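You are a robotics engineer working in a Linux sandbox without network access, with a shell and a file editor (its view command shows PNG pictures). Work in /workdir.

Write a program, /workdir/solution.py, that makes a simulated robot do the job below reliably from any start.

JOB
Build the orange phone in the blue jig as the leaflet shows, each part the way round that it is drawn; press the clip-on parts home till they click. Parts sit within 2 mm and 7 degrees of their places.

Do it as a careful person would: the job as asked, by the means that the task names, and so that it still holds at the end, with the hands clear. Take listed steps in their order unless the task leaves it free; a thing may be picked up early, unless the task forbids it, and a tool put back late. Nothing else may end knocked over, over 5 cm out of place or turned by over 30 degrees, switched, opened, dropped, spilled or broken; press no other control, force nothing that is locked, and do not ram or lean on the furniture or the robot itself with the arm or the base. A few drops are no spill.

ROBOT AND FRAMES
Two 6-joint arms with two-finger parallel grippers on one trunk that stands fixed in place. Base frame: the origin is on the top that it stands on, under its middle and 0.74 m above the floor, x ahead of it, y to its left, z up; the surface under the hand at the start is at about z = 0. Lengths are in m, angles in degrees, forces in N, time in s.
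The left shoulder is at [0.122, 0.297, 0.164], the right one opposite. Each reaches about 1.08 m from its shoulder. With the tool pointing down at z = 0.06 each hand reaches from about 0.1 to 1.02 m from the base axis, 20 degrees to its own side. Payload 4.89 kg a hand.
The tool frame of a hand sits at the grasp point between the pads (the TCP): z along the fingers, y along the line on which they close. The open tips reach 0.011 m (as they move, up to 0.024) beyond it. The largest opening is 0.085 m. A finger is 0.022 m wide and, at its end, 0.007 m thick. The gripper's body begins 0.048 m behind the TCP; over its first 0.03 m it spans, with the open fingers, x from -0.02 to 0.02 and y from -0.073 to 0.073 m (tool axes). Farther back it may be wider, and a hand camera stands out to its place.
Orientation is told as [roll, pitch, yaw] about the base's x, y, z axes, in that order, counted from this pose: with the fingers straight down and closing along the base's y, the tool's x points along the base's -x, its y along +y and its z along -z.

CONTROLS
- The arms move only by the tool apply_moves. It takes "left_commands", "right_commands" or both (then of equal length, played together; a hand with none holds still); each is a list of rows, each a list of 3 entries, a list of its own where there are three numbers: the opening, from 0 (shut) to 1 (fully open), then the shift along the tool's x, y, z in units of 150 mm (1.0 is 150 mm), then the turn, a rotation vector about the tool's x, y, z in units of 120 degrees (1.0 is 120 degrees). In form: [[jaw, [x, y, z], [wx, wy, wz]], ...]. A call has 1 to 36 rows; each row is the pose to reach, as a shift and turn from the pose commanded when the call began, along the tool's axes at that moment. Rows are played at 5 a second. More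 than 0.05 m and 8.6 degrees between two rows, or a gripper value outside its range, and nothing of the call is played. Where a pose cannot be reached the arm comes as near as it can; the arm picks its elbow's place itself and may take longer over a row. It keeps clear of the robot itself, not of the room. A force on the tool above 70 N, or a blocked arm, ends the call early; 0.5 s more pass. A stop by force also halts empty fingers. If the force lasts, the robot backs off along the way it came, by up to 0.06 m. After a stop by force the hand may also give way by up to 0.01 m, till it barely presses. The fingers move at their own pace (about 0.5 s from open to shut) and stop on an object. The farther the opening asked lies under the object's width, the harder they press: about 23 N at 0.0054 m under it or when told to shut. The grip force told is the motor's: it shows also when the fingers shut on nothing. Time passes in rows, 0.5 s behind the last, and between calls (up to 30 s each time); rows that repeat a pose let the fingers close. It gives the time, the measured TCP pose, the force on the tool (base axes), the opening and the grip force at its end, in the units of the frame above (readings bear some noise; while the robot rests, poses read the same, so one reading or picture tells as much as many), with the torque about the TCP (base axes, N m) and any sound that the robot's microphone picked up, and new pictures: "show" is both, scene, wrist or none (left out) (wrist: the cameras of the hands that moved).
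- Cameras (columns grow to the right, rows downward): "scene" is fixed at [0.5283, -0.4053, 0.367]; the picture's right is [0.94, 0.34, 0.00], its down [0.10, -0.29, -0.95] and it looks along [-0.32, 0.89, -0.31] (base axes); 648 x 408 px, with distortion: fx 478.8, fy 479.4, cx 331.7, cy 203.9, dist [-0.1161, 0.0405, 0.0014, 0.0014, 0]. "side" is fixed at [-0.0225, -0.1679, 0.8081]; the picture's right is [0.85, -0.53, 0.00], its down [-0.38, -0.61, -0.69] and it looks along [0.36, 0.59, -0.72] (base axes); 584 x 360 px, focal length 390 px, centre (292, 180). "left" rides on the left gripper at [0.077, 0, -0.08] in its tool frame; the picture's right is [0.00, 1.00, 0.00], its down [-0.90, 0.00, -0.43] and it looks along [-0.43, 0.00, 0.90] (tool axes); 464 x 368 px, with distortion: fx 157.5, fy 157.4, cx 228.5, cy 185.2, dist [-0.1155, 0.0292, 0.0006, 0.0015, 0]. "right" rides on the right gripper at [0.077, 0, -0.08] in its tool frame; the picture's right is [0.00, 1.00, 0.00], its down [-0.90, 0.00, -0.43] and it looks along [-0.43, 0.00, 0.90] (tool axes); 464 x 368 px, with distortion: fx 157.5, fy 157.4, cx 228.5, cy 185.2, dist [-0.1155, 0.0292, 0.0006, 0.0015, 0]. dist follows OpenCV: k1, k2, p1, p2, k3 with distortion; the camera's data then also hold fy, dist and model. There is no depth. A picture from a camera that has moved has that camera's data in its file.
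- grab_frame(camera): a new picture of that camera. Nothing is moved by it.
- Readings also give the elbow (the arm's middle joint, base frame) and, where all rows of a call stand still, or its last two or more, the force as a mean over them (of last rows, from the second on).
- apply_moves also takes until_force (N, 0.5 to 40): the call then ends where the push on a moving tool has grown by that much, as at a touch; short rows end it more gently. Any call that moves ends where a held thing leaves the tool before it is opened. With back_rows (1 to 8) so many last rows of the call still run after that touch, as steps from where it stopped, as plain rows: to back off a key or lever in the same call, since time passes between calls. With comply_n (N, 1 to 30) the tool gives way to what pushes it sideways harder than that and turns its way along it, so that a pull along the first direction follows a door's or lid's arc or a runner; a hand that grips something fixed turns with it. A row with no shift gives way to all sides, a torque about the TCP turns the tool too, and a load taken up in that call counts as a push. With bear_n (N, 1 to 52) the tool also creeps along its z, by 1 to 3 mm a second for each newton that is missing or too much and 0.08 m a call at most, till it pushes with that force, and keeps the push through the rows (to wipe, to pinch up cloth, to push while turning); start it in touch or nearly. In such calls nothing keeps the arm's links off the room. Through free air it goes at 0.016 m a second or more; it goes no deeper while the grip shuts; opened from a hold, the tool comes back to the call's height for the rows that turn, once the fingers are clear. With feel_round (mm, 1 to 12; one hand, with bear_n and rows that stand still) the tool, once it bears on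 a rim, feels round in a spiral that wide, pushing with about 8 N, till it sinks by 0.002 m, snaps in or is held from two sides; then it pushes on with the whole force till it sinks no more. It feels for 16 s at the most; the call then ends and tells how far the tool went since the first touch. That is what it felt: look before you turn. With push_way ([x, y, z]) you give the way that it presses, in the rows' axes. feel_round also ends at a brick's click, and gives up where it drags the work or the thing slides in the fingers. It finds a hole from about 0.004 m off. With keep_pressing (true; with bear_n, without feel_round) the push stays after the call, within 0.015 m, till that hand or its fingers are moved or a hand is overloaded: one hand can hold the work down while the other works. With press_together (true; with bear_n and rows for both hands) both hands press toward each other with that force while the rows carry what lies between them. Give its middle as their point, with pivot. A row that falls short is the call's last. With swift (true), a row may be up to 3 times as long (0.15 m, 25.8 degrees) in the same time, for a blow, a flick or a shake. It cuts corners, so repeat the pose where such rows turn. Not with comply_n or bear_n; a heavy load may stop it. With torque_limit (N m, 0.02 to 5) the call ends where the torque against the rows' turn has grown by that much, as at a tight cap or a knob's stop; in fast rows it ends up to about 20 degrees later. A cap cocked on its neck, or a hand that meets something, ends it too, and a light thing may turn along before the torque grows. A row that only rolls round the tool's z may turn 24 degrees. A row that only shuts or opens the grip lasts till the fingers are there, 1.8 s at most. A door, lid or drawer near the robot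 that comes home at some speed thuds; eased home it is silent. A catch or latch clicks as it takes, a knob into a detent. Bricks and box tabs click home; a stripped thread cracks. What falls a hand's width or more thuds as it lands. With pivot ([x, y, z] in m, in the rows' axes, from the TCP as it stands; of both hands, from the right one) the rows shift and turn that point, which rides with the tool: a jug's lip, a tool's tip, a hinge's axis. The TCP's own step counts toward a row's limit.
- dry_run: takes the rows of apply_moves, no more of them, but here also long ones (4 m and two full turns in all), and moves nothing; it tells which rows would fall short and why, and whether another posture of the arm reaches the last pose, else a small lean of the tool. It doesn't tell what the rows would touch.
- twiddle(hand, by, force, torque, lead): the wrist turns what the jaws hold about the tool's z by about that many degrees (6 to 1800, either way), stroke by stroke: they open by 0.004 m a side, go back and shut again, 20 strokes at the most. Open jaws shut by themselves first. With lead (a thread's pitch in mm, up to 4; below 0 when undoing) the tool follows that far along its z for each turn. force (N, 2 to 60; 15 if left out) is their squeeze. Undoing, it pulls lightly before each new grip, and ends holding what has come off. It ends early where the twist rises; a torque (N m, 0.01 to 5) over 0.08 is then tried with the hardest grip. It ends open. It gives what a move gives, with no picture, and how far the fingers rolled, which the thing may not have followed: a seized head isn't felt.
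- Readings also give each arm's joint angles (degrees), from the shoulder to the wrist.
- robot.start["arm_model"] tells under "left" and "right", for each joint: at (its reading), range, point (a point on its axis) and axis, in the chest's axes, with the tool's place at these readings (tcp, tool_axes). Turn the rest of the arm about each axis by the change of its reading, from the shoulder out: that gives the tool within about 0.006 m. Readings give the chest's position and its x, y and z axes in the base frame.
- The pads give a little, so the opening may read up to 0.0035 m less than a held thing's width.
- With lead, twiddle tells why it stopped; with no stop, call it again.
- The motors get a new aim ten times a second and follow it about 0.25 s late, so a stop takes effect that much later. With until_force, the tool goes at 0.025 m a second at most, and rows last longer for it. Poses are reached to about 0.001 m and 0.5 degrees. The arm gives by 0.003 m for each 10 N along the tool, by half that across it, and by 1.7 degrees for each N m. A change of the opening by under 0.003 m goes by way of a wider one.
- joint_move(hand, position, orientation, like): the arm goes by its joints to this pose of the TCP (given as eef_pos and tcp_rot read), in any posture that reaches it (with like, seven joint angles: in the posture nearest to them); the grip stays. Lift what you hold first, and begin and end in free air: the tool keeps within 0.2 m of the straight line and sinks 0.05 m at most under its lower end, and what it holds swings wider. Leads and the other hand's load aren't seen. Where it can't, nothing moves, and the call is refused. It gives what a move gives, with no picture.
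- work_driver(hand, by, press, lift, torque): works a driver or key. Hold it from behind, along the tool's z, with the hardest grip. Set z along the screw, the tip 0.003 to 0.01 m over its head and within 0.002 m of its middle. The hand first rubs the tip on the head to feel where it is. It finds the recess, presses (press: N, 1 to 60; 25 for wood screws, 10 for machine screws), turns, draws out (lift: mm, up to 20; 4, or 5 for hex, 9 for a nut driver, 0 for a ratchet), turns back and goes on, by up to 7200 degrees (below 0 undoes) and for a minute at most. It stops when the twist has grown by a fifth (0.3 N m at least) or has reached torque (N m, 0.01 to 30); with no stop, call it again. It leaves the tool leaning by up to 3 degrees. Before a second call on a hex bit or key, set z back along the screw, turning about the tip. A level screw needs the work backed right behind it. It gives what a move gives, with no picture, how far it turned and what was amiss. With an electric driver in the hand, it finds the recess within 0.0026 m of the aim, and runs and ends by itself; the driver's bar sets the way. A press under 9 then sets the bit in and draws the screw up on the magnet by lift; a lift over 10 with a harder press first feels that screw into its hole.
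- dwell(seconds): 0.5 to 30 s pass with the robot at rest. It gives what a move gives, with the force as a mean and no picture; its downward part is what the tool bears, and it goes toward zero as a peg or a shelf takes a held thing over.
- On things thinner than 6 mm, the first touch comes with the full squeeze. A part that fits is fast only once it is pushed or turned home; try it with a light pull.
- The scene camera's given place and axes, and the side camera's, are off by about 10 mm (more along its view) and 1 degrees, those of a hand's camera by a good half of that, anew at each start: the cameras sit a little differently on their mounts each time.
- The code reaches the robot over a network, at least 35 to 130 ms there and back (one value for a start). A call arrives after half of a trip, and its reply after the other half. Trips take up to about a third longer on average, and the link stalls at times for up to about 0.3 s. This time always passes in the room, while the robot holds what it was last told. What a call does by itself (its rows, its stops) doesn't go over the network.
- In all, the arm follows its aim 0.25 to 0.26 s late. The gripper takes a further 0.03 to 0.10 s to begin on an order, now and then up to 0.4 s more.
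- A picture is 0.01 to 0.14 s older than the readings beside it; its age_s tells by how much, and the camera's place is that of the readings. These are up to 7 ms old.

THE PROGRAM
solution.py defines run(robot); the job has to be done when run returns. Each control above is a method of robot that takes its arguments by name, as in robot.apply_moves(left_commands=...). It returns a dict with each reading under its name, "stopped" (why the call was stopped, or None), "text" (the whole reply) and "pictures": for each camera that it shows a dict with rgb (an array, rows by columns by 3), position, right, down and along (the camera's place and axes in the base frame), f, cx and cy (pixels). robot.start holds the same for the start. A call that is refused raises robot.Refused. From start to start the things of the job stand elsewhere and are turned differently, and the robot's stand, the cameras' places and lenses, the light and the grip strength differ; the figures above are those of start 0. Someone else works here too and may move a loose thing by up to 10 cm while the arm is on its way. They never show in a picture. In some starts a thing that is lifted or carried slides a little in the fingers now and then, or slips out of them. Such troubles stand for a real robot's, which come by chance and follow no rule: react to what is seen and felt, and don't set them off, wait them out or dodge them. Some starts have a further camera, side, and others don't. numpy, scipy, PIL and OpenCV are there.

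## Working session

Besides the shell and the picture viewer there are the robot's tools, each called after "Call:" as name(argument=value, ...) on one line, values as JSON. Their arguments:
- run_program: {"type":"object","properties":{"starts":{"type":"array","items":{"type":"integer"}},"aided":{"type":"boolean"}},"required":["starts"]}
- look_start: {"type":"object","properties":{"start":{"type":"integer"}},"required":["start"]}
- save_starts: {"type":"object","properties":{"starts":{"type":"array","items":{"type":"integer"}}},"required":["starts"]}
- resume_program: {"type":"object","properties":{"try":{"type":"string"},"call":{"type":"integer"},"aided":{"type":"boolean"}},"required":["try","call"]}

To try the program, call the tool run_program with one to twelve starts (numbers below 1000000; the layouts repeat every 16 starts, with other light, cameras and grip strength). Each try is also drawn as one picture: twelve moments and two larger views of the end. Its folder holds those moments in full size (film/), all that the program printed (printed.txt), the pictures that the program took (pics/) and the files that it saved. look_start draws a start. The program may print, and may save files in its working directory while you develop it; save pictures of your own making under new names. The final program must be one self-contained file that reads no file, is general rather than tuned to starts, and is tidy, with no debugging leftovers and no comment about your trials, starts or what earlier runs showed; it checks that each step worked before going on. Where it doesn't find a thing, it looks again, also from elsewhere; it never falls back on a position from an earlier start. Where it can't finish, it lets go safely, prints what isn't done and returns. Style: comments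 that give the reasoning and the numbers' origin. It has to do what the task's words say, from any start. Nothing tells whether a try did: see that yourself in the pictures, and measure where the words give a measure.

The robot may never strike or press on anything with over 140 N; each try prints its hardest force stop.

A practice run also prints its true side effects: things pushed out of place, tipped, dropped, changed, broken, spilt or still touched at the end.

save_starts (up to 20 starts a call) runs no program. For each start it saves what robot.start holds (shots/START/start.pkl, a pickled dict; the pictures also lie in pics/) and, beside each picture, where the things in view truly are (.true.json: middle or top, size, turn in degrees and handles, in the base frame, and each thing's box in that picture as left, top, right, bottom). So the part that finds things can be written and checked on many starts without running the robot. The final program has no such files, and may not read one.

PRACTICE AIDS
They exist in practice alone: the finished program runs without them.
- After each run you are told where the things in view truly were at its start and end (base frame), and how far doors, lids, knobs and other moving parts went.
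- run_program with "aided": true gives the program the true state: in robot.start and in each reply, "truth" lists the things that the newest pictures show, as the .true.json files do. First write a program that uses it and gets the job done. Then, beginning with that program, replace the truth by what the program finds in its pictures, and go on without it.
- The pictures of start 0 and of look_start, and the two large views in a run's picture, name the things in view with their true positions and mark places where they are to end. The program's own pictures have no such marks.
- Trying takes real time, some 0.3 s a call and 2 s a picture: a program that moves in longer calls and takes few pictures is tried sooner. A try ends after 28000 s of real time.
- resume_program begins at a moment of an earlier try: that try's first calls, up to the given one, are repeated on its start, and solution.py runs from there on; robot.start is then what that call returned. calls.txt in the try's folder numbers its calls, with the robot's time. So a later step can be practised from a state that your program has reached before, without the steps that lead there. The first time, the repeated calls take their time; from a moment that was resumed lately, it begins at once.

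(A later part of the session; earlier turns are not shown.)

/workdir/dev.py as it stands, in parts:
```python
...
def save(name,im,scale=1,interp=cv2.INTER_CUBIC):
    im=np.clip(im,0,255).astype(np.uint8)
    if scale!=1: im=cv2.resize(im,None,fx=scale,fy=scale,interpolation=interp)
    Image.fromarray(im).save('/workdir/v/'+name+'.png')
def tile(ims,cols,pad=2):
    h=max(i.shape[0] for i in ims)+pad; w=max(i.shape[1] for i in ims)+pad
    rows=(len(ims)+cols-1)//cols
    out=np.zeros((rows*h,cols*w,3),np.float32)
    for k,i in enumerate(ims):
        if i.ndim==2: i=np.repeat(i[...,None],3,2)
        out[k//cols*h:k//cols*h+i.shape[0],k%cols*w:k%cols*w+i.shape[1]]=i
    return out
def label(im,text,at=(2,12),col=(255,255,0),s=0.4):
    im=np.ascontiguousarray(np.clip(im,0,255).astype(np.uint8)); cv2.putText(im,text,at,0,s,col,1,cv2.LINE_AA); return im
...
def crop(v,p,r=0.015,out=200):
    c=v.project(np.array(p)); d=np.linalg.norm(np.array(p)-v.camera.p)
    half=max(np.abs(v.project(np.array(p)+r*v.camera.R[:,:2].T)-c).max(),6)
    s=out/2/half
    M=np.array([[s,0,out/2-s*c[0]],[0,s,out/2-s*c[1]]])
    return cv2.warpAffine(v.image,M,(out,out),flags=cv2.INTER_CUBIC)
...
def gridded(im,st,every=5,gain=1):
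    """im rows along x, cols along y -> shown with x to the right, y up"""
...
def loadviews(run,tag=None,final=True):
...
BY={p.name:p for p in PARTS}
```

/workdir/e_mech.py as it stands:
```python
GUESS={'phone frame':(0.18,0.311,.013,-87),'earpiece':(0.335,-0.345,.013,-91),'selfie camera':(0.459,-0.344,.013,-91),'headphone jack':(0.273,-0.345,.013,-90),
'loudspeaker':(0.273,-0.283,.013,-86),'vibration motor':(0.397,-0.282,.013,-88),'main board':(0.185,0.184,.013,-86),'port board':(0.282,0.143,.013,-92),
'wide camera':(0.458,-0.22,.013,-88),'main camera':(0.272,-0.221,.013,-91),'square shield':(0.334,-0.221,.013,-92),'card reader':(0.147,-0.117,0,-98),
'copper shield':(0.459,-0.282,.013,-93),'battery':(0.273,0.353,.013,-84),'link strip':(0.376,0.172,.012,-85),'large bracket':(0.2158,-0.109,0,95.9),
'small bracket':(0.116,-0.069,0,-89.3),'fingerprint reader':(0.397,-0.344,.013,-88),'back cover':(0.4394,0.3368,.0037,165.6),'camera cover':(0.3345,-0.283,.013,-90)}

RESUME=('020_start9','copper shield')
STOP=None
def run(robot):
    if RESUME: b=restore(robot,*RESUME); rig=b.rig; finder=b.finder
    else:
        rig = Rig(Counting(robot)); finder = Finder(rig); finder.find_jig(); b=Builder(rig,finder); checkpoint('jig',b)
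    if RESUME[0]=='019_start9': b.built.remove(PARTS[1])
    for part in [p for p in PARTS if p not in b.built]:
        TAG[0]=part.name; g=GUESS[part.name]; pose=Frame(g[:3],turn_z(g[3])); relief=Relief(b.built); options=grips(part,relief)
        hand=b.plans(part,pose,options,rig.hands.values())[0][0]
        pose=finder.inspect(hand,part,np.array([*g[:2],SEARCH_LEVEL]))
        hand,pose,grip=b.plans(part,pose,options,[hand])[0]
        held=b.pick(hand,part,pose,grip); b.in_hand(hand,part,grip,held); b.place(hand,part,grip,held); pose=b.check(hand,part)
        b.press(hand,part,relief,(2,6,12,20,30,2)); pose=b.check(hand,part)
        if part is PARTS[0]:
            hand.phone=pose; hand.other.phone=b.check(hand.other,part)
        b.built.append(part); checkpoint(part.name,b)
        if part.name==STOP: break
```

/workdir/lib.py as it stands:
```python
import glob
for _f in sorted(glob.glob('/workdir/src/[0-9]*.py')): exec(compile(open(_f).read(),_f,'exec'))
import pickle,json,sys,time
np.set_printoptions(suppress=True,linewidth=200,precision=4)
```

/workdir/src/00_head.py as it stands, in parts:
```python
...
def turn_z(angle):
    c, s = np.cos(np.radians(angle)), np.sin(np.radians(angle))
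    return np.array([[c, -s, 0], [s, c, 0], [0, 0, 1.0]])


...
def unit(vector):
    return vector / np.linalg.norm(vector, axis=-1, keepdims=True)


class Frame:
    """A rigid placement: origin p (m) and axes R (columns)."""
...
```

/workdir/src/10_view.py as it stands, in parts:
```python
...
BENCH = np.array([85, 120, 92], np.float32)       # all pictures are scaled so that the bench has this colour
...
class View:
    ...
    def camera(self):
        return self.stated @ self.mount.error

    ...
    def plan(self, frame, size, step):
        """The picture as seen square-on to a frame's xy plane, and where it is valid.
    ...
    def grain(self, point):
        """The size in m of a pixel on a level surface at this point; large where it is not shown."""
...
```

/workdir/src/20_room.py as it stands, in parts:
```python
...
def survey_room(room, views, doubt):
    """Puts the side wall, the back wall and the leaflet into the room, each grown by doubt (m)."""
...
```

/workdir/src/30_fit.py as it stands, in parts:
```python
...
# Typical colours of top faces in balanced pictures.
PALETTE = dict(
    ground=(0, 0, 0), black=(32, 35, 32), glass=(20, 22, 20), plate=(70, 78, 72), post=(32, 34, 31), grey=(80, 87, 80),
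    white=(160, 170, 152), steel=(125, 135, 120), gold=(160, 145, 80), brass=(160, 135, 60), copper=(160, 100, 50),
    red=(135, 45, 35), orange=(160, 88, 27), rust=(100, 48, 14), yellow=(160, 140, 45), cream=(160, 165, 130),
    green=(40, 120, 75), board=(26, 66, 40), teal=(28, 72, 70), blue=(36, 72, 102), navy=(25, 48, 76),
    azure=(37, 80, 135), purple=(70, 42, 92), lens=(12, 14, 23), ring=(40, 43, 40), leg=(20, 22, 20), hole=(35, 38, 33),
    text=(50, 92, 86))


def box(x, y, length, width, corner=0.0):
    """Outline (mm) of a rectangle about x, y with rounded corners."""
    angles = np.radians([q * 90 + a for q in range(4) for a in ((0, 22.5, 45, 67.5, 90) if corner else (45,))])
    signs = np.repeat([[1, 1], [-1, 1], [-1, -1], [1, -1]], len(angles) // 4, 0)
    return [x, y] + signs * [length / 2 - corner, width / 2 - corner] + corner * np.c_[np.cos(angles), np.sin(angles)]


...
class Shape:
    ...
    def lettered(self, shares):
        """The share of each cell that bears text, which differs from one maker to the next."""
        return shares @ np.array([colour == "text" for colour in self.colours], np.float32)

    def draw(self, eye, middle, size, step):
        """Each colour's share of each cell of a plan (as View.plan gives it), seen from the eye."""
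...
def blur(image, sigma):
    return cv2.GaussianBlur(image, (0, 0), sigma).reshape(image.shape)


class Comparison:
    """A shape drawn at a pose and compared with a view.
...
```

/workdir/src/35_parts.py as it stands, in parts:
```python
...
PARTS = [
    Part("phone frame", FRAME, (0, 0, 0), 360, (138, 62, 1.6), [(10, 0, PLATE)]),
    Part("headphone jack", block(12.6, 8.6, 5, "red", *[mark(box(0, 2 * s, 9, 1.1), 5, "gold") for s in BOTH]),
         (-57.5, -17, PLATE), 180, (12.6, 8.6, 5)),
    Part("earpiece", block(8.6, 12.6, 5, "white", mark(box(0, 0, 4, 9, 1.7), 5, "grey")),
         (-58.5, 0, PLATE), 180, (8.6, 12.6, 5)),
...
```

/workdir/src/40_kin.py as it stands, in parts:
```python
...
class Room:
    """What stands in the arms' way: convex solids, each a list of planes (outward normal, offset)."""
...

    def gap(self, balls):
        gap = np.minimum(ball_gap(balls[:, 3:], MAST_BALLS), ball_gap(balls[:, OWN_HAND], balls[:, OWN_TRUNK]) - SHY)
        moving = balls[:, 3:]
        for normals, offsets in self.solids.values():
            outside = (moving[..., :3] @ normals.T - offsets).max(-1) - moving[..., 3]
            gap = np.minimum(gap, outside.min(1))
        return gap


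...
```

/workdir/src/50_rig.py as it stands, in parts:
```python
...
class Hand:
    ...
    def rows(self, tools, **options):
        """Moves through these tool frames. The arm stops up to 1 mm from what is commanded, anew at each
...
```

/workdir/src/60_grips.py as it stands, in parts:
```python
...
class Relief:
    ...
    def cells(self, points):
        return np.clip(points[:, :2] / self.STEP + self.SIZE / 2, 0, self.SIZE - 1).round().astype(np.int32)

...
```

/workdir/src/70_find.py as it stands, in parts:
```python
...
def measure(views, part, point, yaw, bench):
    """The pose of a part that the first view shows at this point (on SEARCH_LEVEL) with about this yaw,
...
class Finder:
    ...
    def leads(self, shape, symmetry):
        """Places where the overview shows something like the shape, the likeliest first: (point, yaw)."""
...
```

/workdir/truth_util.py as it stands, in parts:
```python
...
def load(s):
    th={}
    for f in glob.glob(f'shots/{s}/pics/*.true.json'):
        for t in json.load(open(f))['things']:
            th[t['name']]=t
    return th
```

```bash
cd /workdir; cat > v/t1.py <<'E'
import sys; sys.path.insert(0,'/workdir')
from dev import *
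R=pickle.load(open('v/leads.pkl','rb')); rows=[]
VV={s:loadviews(f'022_start{s}',['start','survey']) for s in (1,3,6)}
for part in PARTS:
    r=max(0.015,part.shape.reach*1.2)
    for s,V in VV.items():
        c,hits,dt,wall=R[s][part.name]; hits=[h for h in hits if wall-h[1][1]<1.15]
        if c is not None:
            v=min(V,key=lambda v:v.grain(c)); rows.append(label(crop(v,c,r,66),'T',s=0.3))
            hits=[h for h in hits if np.linalg.norm(h[1][:2]-c[:2])>=0.02]
        else: rows.append(np.zeros((66,66,3)))
        rows+=[label(crop(V[h[3]],h[1],r,66),f'{h[0]:.2f}',s=0.3) for h in hits[:2]]
a=tile(rows,9); h=a.shape[0]//2
save('a',np.hstack([a[:h],np.zeros((h,20,3)),a[h:]]))
E
python3 v/t1.py
```

```text
(no output)
```

View /workdir/v/a.png

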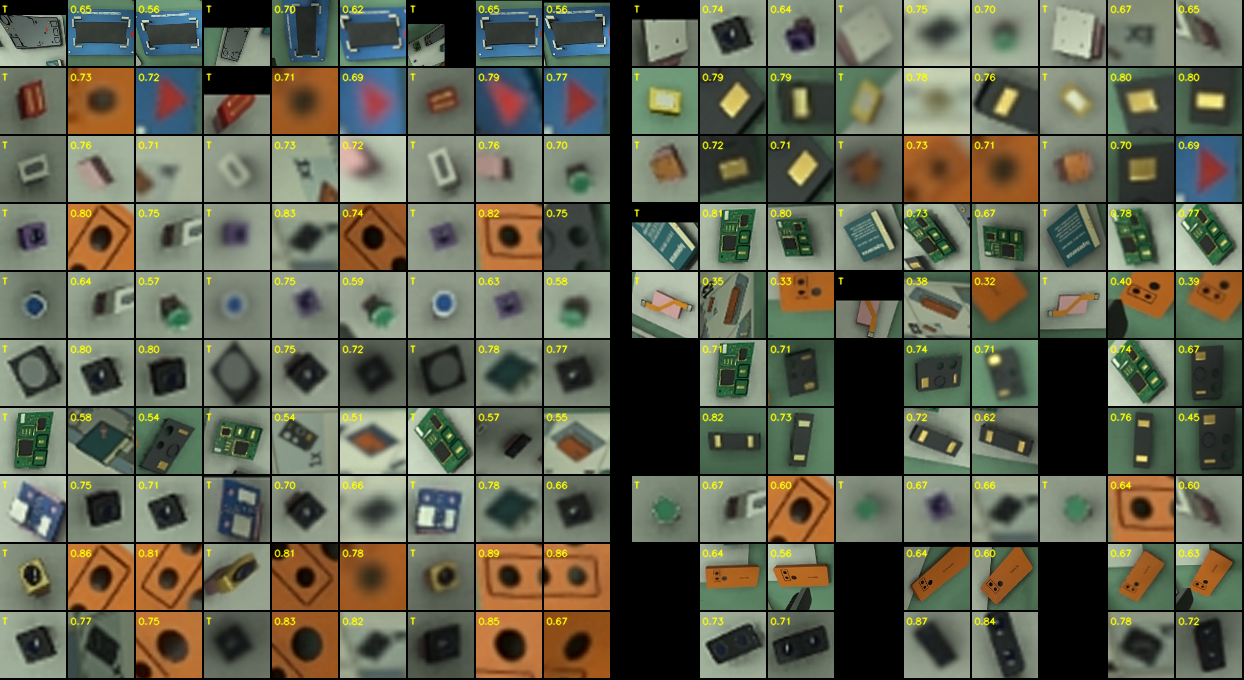

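```bash
cd /workdir; cat > src/38_search.py <<'E'
# ----------------------------------------------------------------------------------------------
# Searching pictures for a shape
# ----------------------------------------------------------------------------------------------
SEARCH_LEVEL = 0.012        # about the middle between the tops of parts on the bench and on pedestals
TRAY = np.array([128, 140, 122], np.float32)
# Gloss and shade change brightness far more than hue, so the two hue axes count more.
HUE = 1.0
COLOUR_AXES = np.array([[0.33, 0.33, 0.33], [HUE, -HUE, 0], [-HUE / 2, -HUE / 2, HUE]], np.float32).T
HALO, GAIN, NOISE = 0.5, (0.6, 1.6), 10


def templates(shape, symmetry, step):
    """For each yaw: the shape's colours from straight above, the ground's share, and a window round it."""
    half = int(shape.reach / step) + 4
    shares = shape.draw(np.array([0, 0, 1.0]), np.zeros(2), (2 * half + 1,) * 2, step)
    layers = blur(np.dstack([shares @ shape.paint @ COLOUR_AXES, 1 - shares[..., 0], shape.lettered(shares)]), 0.8)
    # From one yaw to the next the far corner moves by about two cells.
    for yaw in np.linspace(0, symmetry, max(1, round(np.radians(symmetry) * shape.reach / step / 2)), endpoint=False):
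        turned = cv2.warpAffine(layers, cv2.getRotationMatrix2D((half, half), yaw, 1), layers.shape[:2])
        cover, text = turned[..., 3], turned[..., 4]
        shade = 1 - HALO * blur(cover, 0.004 / step)        # a soft shadow lies round each thing
        yield yaw, turned[..., :3].transpose(2, 0, 1), (1 - cover) * shade, np.minimum(1, 3 * blur(cover, 1.5)) - 0.9 * text


def strangeness(ground):
    """Squared distance of colours (first axis) from those of bench, tray or both, in light or shade."""
    usual = np.array([BENCH, TRAY]) @ COLOUR_AXES
    amounts = np.tensordot(np.linalg.pinv(usual.T), ground, 1)
    light = amounts.sum(0)
    tray = np.clip(amounts[1] / np.maximum(light, 0.1), -0.2, 1.1)
    return ((ground - np.clip(light, 0.55, 1.5) * np.tensordot(usual.T, [1 - tray, tray], 1)) ** 2).sum(0)


def search(view, shape, symmetry, near=None, count=2, any_ground=False):
    """The places in a view that look most like the shape lying face up: (score, point, yaw) each.

    The score is the share of the contrast in the window that the shape explains, given the best ground
    colour and a brightness between 0.6 and 1.6 of the usual. The points lie at SEARCH_LEVEL.
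    """
    eye = view.camera.p
    height = eye[2] - SEARCH_LEVEL
    step = max(0.9 * height / view.focal[0], np.ptp(shape.points[:, :2], axis=0).min() / (10 if near is None else 16))
    # The search goes out to 45 degrees from the vertical, or 0.025 m round a given point.
    size = cv2.getOptimalDFTSize(2 * int(((height if near is None else 0.025) + shape.reach) / step) + 9)
    centre = Frame([*(eye if near is None else near)[:2], SEARCH_LEVEL])
    fine = 1 if step < 1.5 * height / view.focal[0] else 3
    image, valid = view.plan(centre, (fine * size,) * 2, step / fine)
    image = blur(cv2.resize(image, (size, size), interpolation=cv2.INTER_AREA), 0.5) @ COLOUR_AXES
    valid = cv2.resize(valid.astype(np.float32), (size, size), interpolation=cv2.INTER_AREA)
    image, power, valid = [rfft2(layers) for layers in (image.transpose(2, 0, 1), (image ** 2).sum(-1), valid)]

    def summed(spectrum):
        """For each place of the template's corner, the sum over the template."""
        return irfft2(spectrum, (size, size))[..., :size - len(window) + 1, :size - len(window) + 1]

    best = best_yaw = 0
    for yaw, paint, ground, window in templates(shape, symmetry, step):
        area, bare = window.sum(), np.sum(ground ** 2 * window)
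        overlap = np.tensordot(paint, ground * window, 2)[:, None, None] / bare
        paint = paint - ground * overlap
        kernels = rfft2(np.array([*paint * window, ground * window / bare, window]), (size, size)).conj()
        along, round_it = summed((image * kernels[:3]).sum(0)), summed(image * kernels[3])
        norm, total = np.sum(paint ** 2 * window), summed(power * kernels[4])
        gain = np.clip(along / norm, *GAIN)
        miss = total - bare * (round_it ** 2).sum(0) - 2 * gain * along + gain ** 2 * norm
        miss += 0 if any_ground else bare * strangeness(round_it - gain * overlap)
        contrast = total - (summed(image * kernels[4]) ** 2).sum(0) / area
        score = 1 - (miss + NOISE * area) / (contrast + NOISE * area)      # 20: the pictures' grain, squared
        score[summed(valid * kernels[4]) < 0.9 * area] = 0
        best, best_yaw = np.maximum(best, score), np.where(score > best, yaw, best_yaw)
    found = []
    for _ in range(count):
        cell = np.unravel_index(best.argmax(), best.shape)
        if best[cell] > 0:
            found.append((best[cell], centre([*(np.array(cell) - (len(best) - 1) / 2) * step, 0]), best_yaw[cell]))
        cv2.circle(best, (int(cell[1]), int(cell[0])), len(window) // 2, 0, -1)
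    return found


E
cat > v/mktruth.py <<'E'
import sys; sys.path.insert(0,'/workdir')
from dev import *
R=pickle.load(open('v/leads.pkl','rb')); TR={}; ims=[]
for s in R:
    T={n:(np.array(r[0]) if r[0] else None) for n,r in R[s].items()}
    T['camera cover']=(T['loudspeaker']+T['vibration motor'])/2
    if T['card reader'] is None: T['card reader']=np.array([0.133,0.19,0.002])
    V=loadviews(f'022_start{s}',['start','survey'])
    for n in ('back cover','small bracket','large bracket'):
        if T[n] is None:
            wall=R[s][n][3]
            h=[h for h in R[s][n][1] if wall-h[1][1]<1.15 and all(np.linalg.norm(h[1][:2]-T[k][:2])>0.03 for k in ('main board','battery'))][0]
            T[n]=h[1]; ims.append(crop(V[h[3]],h[1],BY[n].shape.reach*1.3,100))
    TR[s]=T
pickle.dump(TR,open('v/truth.pkl','wb')); save('a',tile(ims,12))
E
python3 v/mktruth.py
python3 - <<'E'
from dev import *
TR=pickle.load(open('v/truth.pkl','rb'))
# typical colours: tray, and each part's middle
C={}
for s in range(7):
    V=loadviews(f'022_start{s}',['survey']); T=TR[s]
    p=(T['earpiece']+T['vibration motor'])/2; p[2]=0.006
    for v in V:
        if v.grain(p)<2.2e-3: C.setdefault('tray',[]).append(np.median(v.plan(Frame(p),(9,9),1e-3)[0].reshape(-1,3),0))
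print({k:np.percentile(c,[10,50,90],axis=0).round() for k,c in C.items()})
E
```

```text
{'tray': array([[109., 119., 103.],
       [133., 144., 127.],
       [156., 169., 148.]])}
```

View /workdir/v/a.png

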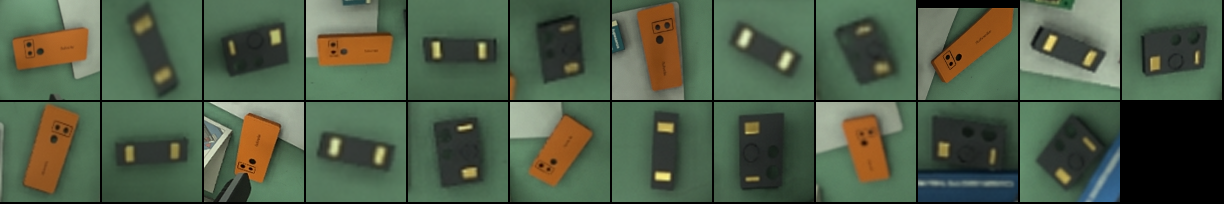

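```bash
cd /workdir; python3 - <<'E'
p='src/40_kin.py'; s=open(p).read()
s=s.replace('''    def gap(self, balls):''','''    def hides(self, eye, point):
        """Whether a solid stands between the eye and the point, or round the point."""
        ray = np.linspace(eye, point, 30)
        return any(np.all(ray @ normals.T < offsets - 0.01, 1).any() for normals, offsets in self.solids.values())

    def gap(self, balls):''')
open(p,'w').write(s)
E
sed -i 's/TRAY = np.array(\[128, 140, 122\]/TRAY = np.array([133, 144, 127]/' src/38_search.py
cat > v/leadtest.py <<'E'
import sys; sys.path.insert(0,'/workdir')
import lib
from dev import *
TR=pickle.load(open('/workdir/v/truth.pkl','rb'))
def one(arg):
    s,par,names=arg
    cv2.setNumThreads(1)
    for k,v in par.items(): setattr(lib,k,v)
    H=lib.HUE; lib.COLOUR_AXES=np.array([[0.33, 0.33, 0.33], [H, -H, 0], [-H / 2, -H / 2, H]], np.float32).T
    V=loadviews(f'022_start{s}',['start','survey']); out={}; room=Room(); wall=survey_room(room,V,0.0)[0]
    for part in PARTS:
        if names and part.name not in names: continue
        out[part.name]=sorted(((float(h[0]),h[1],h[2],i) for i,v in enumerate(V[2:],2) for h in search(v,part.shape,part.symmetry,count=4) if wall-h[1][1]<1.15 and not room.hides(v.camera.p,h[1])),key=lambda h:-h[0])
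    return s,out
def test(par,starts,names=None,show=True):
    from multiprocessing import Pool
    R=dict(Pool(2).map(one,[(s,par,names) for s in starts])); m=[]; ranks=[]
    pickle.dump(R,open('/workdir/v/leads2.pkl','wb'))
    for n in R[starts[0]]:
        line=f'{n[:14]:14s}'
        for s in R:
            c=TR[s][n]; hits=R[s][n]
            g=max([h[0] for h in hits if np.linalg.norm(h[1][:2]-c[:2])<0.02],default=0); b=max([h[0] for h in hits if np.linalg.norm(h[1][:2]-c[:2])>=0.02],default=0)
            line+=f' |{"!" if b>g else " "}{g:.2f} {b:.2f}'; m.append(g-b)
        if show: print(line)
    m=np.array(m); print(par,'wrong',(m<0).sum(),'of',len(m),'margin',np.percentile(m,[5,25,50]).round(2),flush=True)
if __name__=='__main__':
    test(dict(HUE=1.0),[0,1,3,6])
    test(dict(HUE=2.0),[0,1,3,6],show=False)
    test(dict(HUE=0.6),[0,1,3,6],show=False)
    test(dict(HUE=1.0,HALO=0.2),[0,1,3,6],show=False)
E
time python3 v/leadtest.py
```

```text
phone frame    | 0.66 0.11 | 0.54 0.19 |!0.47 0.47 | 0.35 0.21
headphone jack | 0.67 0.54 | 0.59 0.50 |!0.50 0.55 | 0.71 0.55
earpiece       |!0.74 0.75 | 0.80 0.64 | 0.86 0.61 | 0.75 0.64
selfie camera  | 0.58 0.35 | 0.67 0.36 | 0.66 0.40 | 0.72 0.38
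vibration moto | 0.73 0.24 | 0.63 0.20 | 0.65 0.14 | 0.60 0.20
loudspeaker    |!0.68 0.75 |!0.66 0.79 |!0.71 0.71 |!0.68 0.72
main board     | 0.78 0.38 | 0.76 0.34 | 0.73 0.31 | 0.77 0.29
port board     |!0.48 0.60 |!0.48 0.64 |!0.49 0.56 | 0.48 0.44
wide camera    | 0.44 0.25 | 0.60 0.39 | 0.55 0.49 | 0.62 0.51
main camera    | 0.88 0.59 | 0.76 0.56 | 0.83 0.66 | 0.68 0.48
square shield  |!0.39 0.56 |!0.52 0.72 | 0.65 0.56 | 0.65 0.45
card reader    |!0.50 0.64 | 0.62 0.56 |!0.53 0.53 |!0.29 0.57
copper shield  | 0.58 0.55 | 0.54 0.42 | 0.65 0.42 |!0.69 0.70
battery        |!0.64 0.68 | 0.69 0.69 |!0.48 0.64 | 0.66 0.65
link strip     | 0.51 0.38 | 0.51 0.06 | 0.55 0.32 | 0.58 0.07
large bracket  | 0.83 0.47 | 0.71 0.37 | 0.80 0.37 | 0.72 0.46
small bracket  | 0.58 0.47 | 0.67 0.47 | 0.79 0.58 | 0.79 0.53
fingerprint re | 0.66 0.28 | 0.63 0.32 | 0.54 0.30 | 0.51 0.29
back cover     | 0.83 0.00 | 0.79 0.31 | 0.79 0.00 | 0.82 0.00
camera cover   | 0.48 0.36 | 0.76 0.45 | 0.88 0.46 | 0.77 0.42
{'HUE': 1.0} wrong 18 of 80 margin [-0.15  0.03  0.2 ]
{'HUE': 2.0} wrong 9 of 80 margin [-0.07  0.15  0.26]
{'HUE': 0.6} wrong 25 of 80 margin [-0.17 -0.05  0.1 ]
{'HUE': 1.0, 'HALO': 0.2} wrong 17 of 80 margin [-0.15  0.01  0.18]
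real	3m37.270s
user	6m35.757s
sys	0m23.092s
```

```bash
cd /workdir; cat > v/pal.py <<'E'
import sys; sys.path.insert(0,'/workdir')
from dev import *
TR=pickle.load(open('/workdir/v/truth.pkl','rb')); C={}; ims=[]
for s in range(7):
    V=loadviews(f'022_start{s}',['survey'])
    for part in PARTS:
        c=TR[s][part.name]; sh=part.shape
        vs=sorted([v for v in V if v.grain(c)<2.2e-3],key=lambda v:np.linalg.norm(v.camera.p[:2]-c[:2]))[:2]
        h=vs and search(vs[0],sh,part.symmetry,c,any_ground=True)
        if not h: continue
        pose,a=measure(vs,part,h[0][1],h[0][2],-0.0004)
        if np.linalg.norm(pose.p[:2]-c[:2])>0.01: continue
        for v in vs:
            k=Comparison(v,sh,pose)
            if not hasattr(k,'shares'): continue
            m=(k.shares[...,0]<0.97); A=k.shares[m]; col=np.linalg.solve(A.T@A+0.05*np.eye(A.shape[1]),A.T@k.image[m])
            for n,cc,w in zip(sh.colours,col,(A**2).sum(0)):
                if w>2 and n!='ground': C.setdefault((part.name,n),[]).append(cc)
for (p,n),c in C.items():
    c=np.array(c); print(f'{p[:14]:14s} {n:7s} {len(c):2d} pal {PALETTE[n]} med {np.median(c,0).round()} G {np.percentile(c[:,1],[10,90]).round()}')
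E
time python3 v/pal.py
```

```text
phone frame    black   14 pal (32, 35, 32) med [29. 33. 31.] G [20. 54.]
phone frame    glass   14 pal (20, 22, 20) med [36. 39. 35.] G [28. 46.]
phone frame    gold    14 pal (160, 145, 80) med [137. 129.  91.] G [115. 143.]
phone frame    plate   14 pal (70, 78, 72) med [82. 92. 86.] G [ 76. 110.]
phone frame    post    14 pal (32, 34, 31) med [38. 43. 41.] G [38. 57.]
phone frame    red     14 pal (135, 45, 35) med [121.  46.  40.] G [37. 61.]
headphone jack gold    13 pal (160, 145, 80) med [180. 134.  77.] G [ 98. 167.]
headphone jack red     14 pal (135, 45, 35) med [115.  54.  39.] G [49. 73.]
earpiece       grey    14 pal (80, 87, 80) med [ 94. 100.  90.] G [ 80. 143.]
earpiece       white   14 pal (160, 170, 152) med [133. 143. 124.] G [105. 177.]
selfie camera  black   14 pal (32, 35, 32) med [42. 39. 54.] G [30. 47.]
selfie camera  purple  14 pal (70, 42, 92) med [75. 66. 92.] G [60. 79.]
vibration moto azure   12 pal (37, 80, 135) med [ 59.  88. 123.] G [ 68. 108.]
vibration moto steel   12 pal (125, 135, 120) med [108. 119. 114.] G [ 70. 157.]
loudspeaker    black   14 pal (32, 35, 32) med [39. 42. 37.] G [32. 52.]
loudspeaker    grey    14 pal (80, 87, 80) med [82. 89. 81.] G [ 72. 102.]
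main board     black   14 pal (32, 35, 32) med [34. 41. 32.] G [29. 47.]
main board     board   14 pal (26, 66, 40) med [43. 84. 52.] G [64. 92.]
main board     gold    14 pal (160, 145, 80) med [160. 158.  90.] G [121. 194.]
main board     hole     4 pal (35, 38, 33) med [31. 62. 41.] G [53. 75.]
main board     steel   14 pal (125, 135, 120) med [106. 111.  86.] G [ 82. 143.]
main board     white   14 pal (160, 170, 152) med [170. 182. 159.] G [152. 217.]
port board     hole     6 pal (35, 38, 33) med [126. 124. 144.] G [ 92. 130.]
port board     navy    14 pal (25, 48, 76) med [ 65.  80. 104.] G [59. 91.]
port board     steel   14 pal (125, 135, 120) med [198. 212. 192.] G [156. 246.]
port board     white   14 pal (160, 170, 152) med [184. 201. 182.] G [163. 232.]
main camera    black   14 pal (32, 35, 32) med [36. 38. 34.] G [29. 40.]
main camera    lens    14 pal (12, 14, 23) med [35. 39. 45.] G [29. 55.]
main camera    ring    14 pal (40, 43, 40) med [30. 34. 34.] G [27. 46.]
square shield  steel   14 pal (125, 135, 120) med [152. 160. 139.] G [128. 193.]
card reader    steel   12 pal (125, 135, 120) med [162. 165. 128.] G [117. 208.]
card reader    yellow  12 pal (160, 140, 45) med [148. 144.  66.] G [119. 154.]
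battery        cream   14 pal (160, 165, 130) med [183. 183. 139.] G [147. 214.]
battery        teal    14 pal (28, 72, 70) med [53. 89. 85.] G [ 70. 101.]
battery        text    14 pal (50, 92, 86) med [ 77. 112. 106.] G [ 90. 126.]
link strip     black   14 pal (32, 35, 32) med [68. 95. 69.] G [ 69. 117.]
link strip     orange  14 pal (160, 88, 27) med [168. 112.  45.] G [ 89. 137.]
link strip     steel   14 pal (125, 135, 120) med [155. 151. 130.] G [114. 191.]
large bracket  black   12 pal (32, 35, 32) med [48. 53. 49.] G [46. 66.]
large bracket  gold    12 pal (160, 145, 80) med [179. 165.  90.] G [127. 200.]
large bracket  hole    12 pal (35, 38, 33) med [29. 40. 32.] G [33. 50.]
large bracket  ring    12 pal (40, 43, 40) med [29. 34. 38.] G [22. 44.]
large bracket  leg      8 pal (20, 22, 20) med [22. 33. 27.] G [-3. 77.]
small bracket  black   14 pal (32, 35, 32) med [52. 57. 51.] G [54. 64.]
small bracket  gold    14 pal (160, 145, 80) med [165. 152.  88.] G [124. 194.]
small bracket  leg      5 pal (20, 22, 20) med [25. 37. 33.] G [28. 44.]
fingerprint re green   14 pal (40, 120, 75) med [ 60. 112.  80.] G [ 92. 119.]
fingerprint re steel   14 pal (125, 135, 120) med [ 71. 104.  79.] G [ 79. 121.]
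back cover     hole    14 pal (35, 38, 33) med [43. 28. 14.] G [16. 48.]
back cover     orange  14 pal (160, 88, 27) med [171. 100.  42.] G [ 86. 118.]
back cover     rust    14 pal (100, 48, 14) med [110.  57.  18.] G [18. 71.]
camera cover   black   14 pal (32, 35, 32) med [43. 46. 44.] G [33. 69.]
camera cover   lens    14 pal (12, 14, 23) med [34. 38. 42.] G [32. 57.]
camera cover   ring    14 pal (40, 43, 40) med [30. 35. 36.] G [23. 47.]
wide camera    black   10 pal (32, 35, 32) med [52. 50. 37.] G [38. 60.]
wide camera    brass   10 pal (160, 135, 60) med [157. 158.  97.] G [117. 182.]
copper shield  copper   8 pal (160, 100, 50) med [147. 102.  58.] G [ 84. 131.]
real	0m38.687s
user	0m38.469s
sys	0m0.080s
```

```bash
cd /workdir; python3 - <<'E'
p='src/30_fit.py'; s=open(p).read()
a=s.index("PALETTE = dict("); b=s.index("def box(")
s=s[:a]+'''PALETTE = dict(
    ground=(0, 0, 0), black=(39, 42, 38), glass=(32, 35, 32), plate=(80, 90, 84), post=(38, 42, 40), grey=(84, 91, 83),
    white=(160, 171, 152), steel=(155, 163, 143), gold=(170, 155, 85), brass=(165, 148, 72), copper=(155, 100, 52),
    red=(125, 47, 36), orange=(170, 97, 38), rust=(108, 55, 18), yellow=(158, 143, 50), cream=(180, 182, 138),
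    green=(48, 116, 77), board=(38, 80, 48), teal=(48, 85, 82), blue=(45, 82, 115), navy=(50, 70, 100),
    azure=(47, 84, 130), purple=(72, 52, 92), lens=(28, 31, 38), ring=(32, 36, 35), leg=(22, 28, 24), hole=(35, 38, 31),
    text=(77, 112, 106))


'''+s[b:]
open(p,'w').write(s)
p='src/38_search.py'; s=open(p).read()
s=s.replace("HUE = 1.0","HUE = 2.0")
s=s.replace("HALO, GAIN, NOISE = 0.5, (0.6, 1.6), 10","HALO, GAIN, NOISE, SMEAR = 0.4, (0.6, 1.6), 10, 1.2")
s=s.replace("def templates(shape, symmetry, step):","def templates(shape, symmetry, step, pixel):")
s=s.replace("    # From one yaw to the next","    layers[..., 1:3] = blur(layers[..., 1:3], SMEAR * pixel / step)       # the cameras smear hue more than brightness\n    # From one yaw to the next")
s=s.replace("templates(shape, symmetry, step):\n        area","templates(shape, symmetry, step, height / view.focal[0]):\n        area")
open(p,'w').write(s)
E
cat >> v/leadtest.py <<'E'
E
cat > v/t1.py <<'E'
import sys; sys.path.insert(0,'/workdir/v')
from leadtest import *
if __name__=='__main__':
    test(dict(SMEAR=0.01),[0,1,3,6],show=False)
    test(dict(SMEAR=0.7,HUE=3.0),[0,1,3,6],show=False)
    test(dict(SMEAR=1.2),[0,1,3,6],show=False)
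    test(dict(SMEAR=0.7),list(range(7)))
E
time python3 v/t1.py
```

```text
{'SMEAR': 0.01} wrong 11 of 80 margin [-0.08  0.18  0.29]
{'SMEAR': 0.7, 'HUE': 3.0} wrong 8 of 80 margin [-0.1   0.19  0.34]
{'SMEAR': 1.2} wrong 10 of 80 margin [-0.1   0.16  0.26]
phone frame    | 0.63 0.11 | 0.52 0.23 | 0.49 0.15 | 0.46 0.26 | 0.49 0.28 | 0.54 0.18 | 0.41 0.13
headphone jack | 0.85 0.62 | 0.77 0.51 | 0.88 0.55 | 0.77 0.57 | 0.84 0.47 | 0.90 0.50 | 0.89 0.58
earpiece       |!0.63 0.71 | 0.75 0.54 | 0.71 0.37 | 0.82 0.49 | 0.70 0.53 | 0.68 0.56 | 0.67 0.51
selfie camera  | 0.65 0.21 | 0.65 0.27 | 0.54 0.25 | 0.68 0.28 | 0.61 0.25 | 0.70 0.26 | 0.82 0.29
vibration moto | 0.89 0.25 | 0.89 0.19 | 0.86 0.25 | 0.78 0.25 | 0.87 0.24 | 0.87 0.26 | 0.86 0.23
loudspeaker    |!0.65 0.75 |!0.61 0.77 | 0.68 0.66 |!0.71 0.72 | 0.82 0.78 |!0.73 0.79 |!0.65 0.75
main board     | 0.65 0.29 | 0.64 0.27 | 0.78 0.26 | 0.71 0.25 | 0.77 0.33 | 0.74 0.28 | 0.65 0.28
port board     | 0.62 0.31 | 0.60 0.46 | 0.67 0.34 | 0.60 0.35 | 0.60 0.29 | 0.63 0.36 | 0.61 0.27
wide camera    |!0.40 0.50 | 0.63 0.20 |!0.57 0.61 | 0.68 0.62 | 0.51 0.44 | 0.59 0.59 |!0.51 0.60
main camera    | 0.90 0.58 | 0.76 0.55 | 0.70 0.57 | 0.84 0.62 | 0.82 0.73 | 0.81 0.67 | 0.71 0.48
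square shield  |!0.37 0.41 |!0.42 0.52 | 0.75 0.41 | 0.68 0.48 | 0.74 0.36 | 0.75 0.37 | 0.64 0.46
card reader    | 0.72 0.66 | 0.79 0.51 | 0.83 0.60 | 0.75 0.52 | 0.89 0.40 | 0.89 0.51 | 0.58 0.55
copper shield  | 0.68 0.65 | 0.74 0.55 | 0.85 0.70 | 0.79 0.64 | 0.73 0.66 |!0.69 0.74 | 0.83 0.81
battery        | 0.69 0.44 | 0.76 0.45 | 0.72 0.43 | 0.61 0.46 | 0.71 0.25 | 0.68 0.30 | 0.66 0.45
link strip     | 0.64 0.40 | 0.59 0.21 | 0.73 0.26 | 0.65 0.34 | 0.73 0.21 | 0.69 0.10 | 0.67 0.10
large bracket  | 0.85 0.36 | 0.79 0.18 | 0.80 0.12 | 0.82 0.38 | 0.41 0.14 | 0.85 0.18 | 0.80 0.38
small bracket  | 0.73 0.54 | 0.77 0.59 | 0.86 0.64 | 0.86 0.62 | 0.91 0.06 | 0.89 0.61 | 0.83 0.61
fingerprint re | 0.81 0.26 | 0.85 0.24 | 0.75 0.22 | 0.81 0.25 | 0.70 0.17 | 0.73 0.18 | 0.83 0.27
back cover     | 0.88 0.40 | 0.85 0.34 | 0.83 0.26 | 0.87 0.00 | 0.86 0.16 | 0.86 0.00 | 0.86 0.00
camera cover   | 0.52 0.32 | 0.76 0.33 | 0.77 0.51 | 0.88 0.44 | 0.86 0.44 | 0.75 0.44 | 0.77 0.38
{'SMEAR': 0.7} wrong 12 of 140 margin [-0.06  0.19  0.31]
real	4m7.547s
user	7m19.525s
sys	0m26.041s
```

```bash
cd /workdir; cat > v/t1.py <<'E'
import sys; sys.path.insert(0,'/workdir')
from dev import *
TR=pickle.load(open('/workdir/v/truth.pkl','rb')); R=pickle.load(open('v/leads2.pkl','rb')); ims=[]
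for s in R:
    V=loadviews(f'022_start{s}',['start','survey'])
    allh=sorted(((h[0],n,h) for n in R[s] for h in R[s][n]),key=lambda x:-x[0]); got={}
    for sc,n,h in allh:
        if n in got: continue
        def inside(m,g):
            q=abs((h[1]-g[1])@turn_z(g[2]))[:2]; return np.all(q<np.abs(BY[m].shape.points[:,:2]).max(0)+0.003)
        if any(inside(m,g) for m,g in got.items()): continue
        got[n]=h
    bad=[n for n in R[s] if n not in got or np.linalg.norm(got[n][1][:2]-TR[s][n][:2])>0.02]
    print(s,bad)
    for n in ('wide camera','copper shield','square shield','earpiece','card reader'):
        c=TR[s][n]; h=[h for h in R[s][n] if np.linalg.norm(h[1][:2]-c[:2])>=0.02][0]
        ims.append(label(crop(V[h[3]],h[1],0.03,90),f'{n[:4]} {h[0]:.2f}',s=0.35))
save('a',tile(ims,15))
E
python3 v/t1.py
```

```text
0 ['earpiece', 'square shield']
1 ['loudspeaker', 'main camera']
2 []
3 []
4 []
5 []
6 ['loudspeaker', 'main camera']
```

View /workdir/v/a.png

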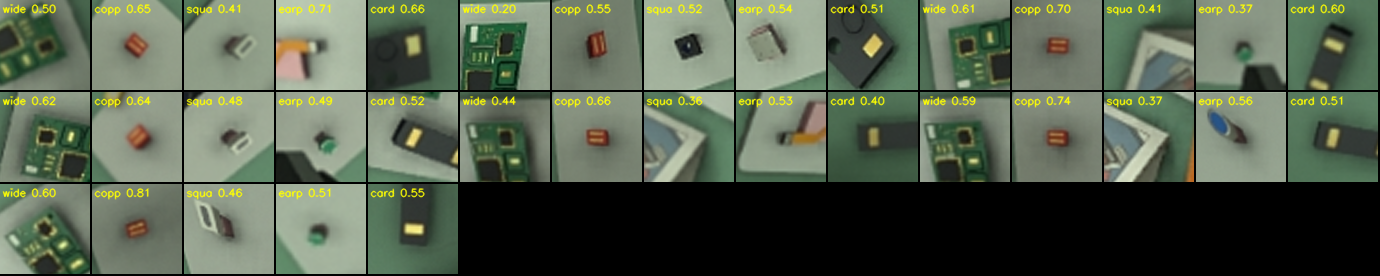

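```bash
cd /workdir
cat > v/t1.py <<'E'
import sys; sys.path.insert(0,'/workdir')
from dev import *
exec(open('/workdir/e_mech.py').read().split('RESUME')[0])
A=loadviews('019_start9'); B=loadviews('020_start9'); names=[p.name for p in PARTS]; ims=[]
for n in ('phone frame','main board','port board','link strip','headphone jack','earpiece','selfie camera','vibration motor','loudspeaker','wide camera','main camera','square shield','copper shield'):
    g=GUESS[n]; F=Frame([g[0],g[1],g[2]-0.0004],turn_z(g[3]))
    V=[v for v in A+B if v.tag in names and names.index(v.tag)>names.index(n) and not (v in A and n=='headphone jack')] or [v for v in B if v.tag==n][2:]
    V=[v for v in V if v.grain(F.p)<2.5e-3]
    if not V: print('none',n); continue
    v=max(V,key=lambda v:unit(v.camera.p-F.p)[2]-100*v.grain(F.p)); r=max(0.02,BY[n].shape.reach*1.05); st=2*r/250
    im=gridded(v.plan(F,(250,250),st)[0],st,5 if r<0.03 else 10)
    hx,hy=np.abs(BY[n].shape.points[:,:2]).max(0)/st; cv2.rectangle(im,(int(125-hx),int(125-hy)),(int(125+hx),int(125+hy)),(0,0,255),1)
    ims.append(label(im,n,(30,12)))
save('a',tile(ims,5))
E
python3 v/t1.py
```

```text
Traceback (most recent call last):
  File "/workdir/v/t1.py", line 4, in <module>
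    A=loadviews('019_start9'); B=loadviews('020_start9'); names=[p.name for p in PARTS]; ims=[]
                                 ~~~~~~~~~^^^^^^^^^^^^^^
  File "/workdir/dev.py", line 78, in loadviews
    for side,h in list(ck(run).values())[-1]['hands'].items(): mounts[side].error=Frame(*h['mount'])
                                                               ~~~~~~^^^^^^
KeyError: 'left'
```

View /workdir/v/a.png

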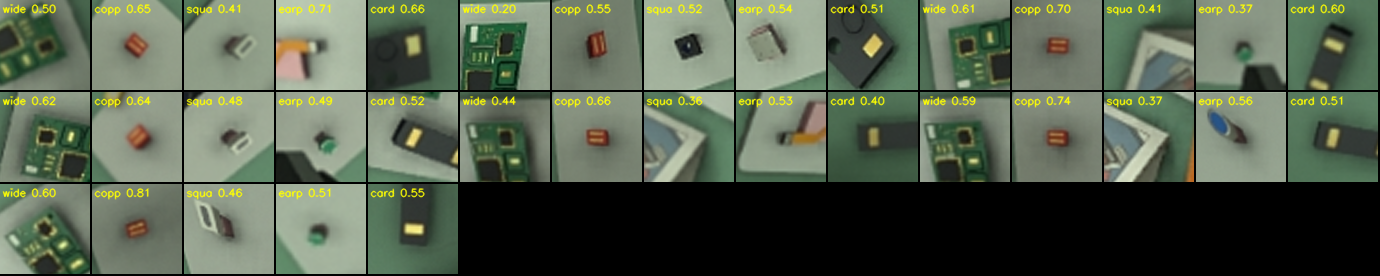

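```bash
cd /workdir; sed -i "s/: mounts\[side\].error=Frame(\*h\['mount'\])/: mounts.setdefault(side,Mount()).error=Frame(*h['mount'])/" dev.py; python3 v/t1.py
```

```text
none copper shield
```

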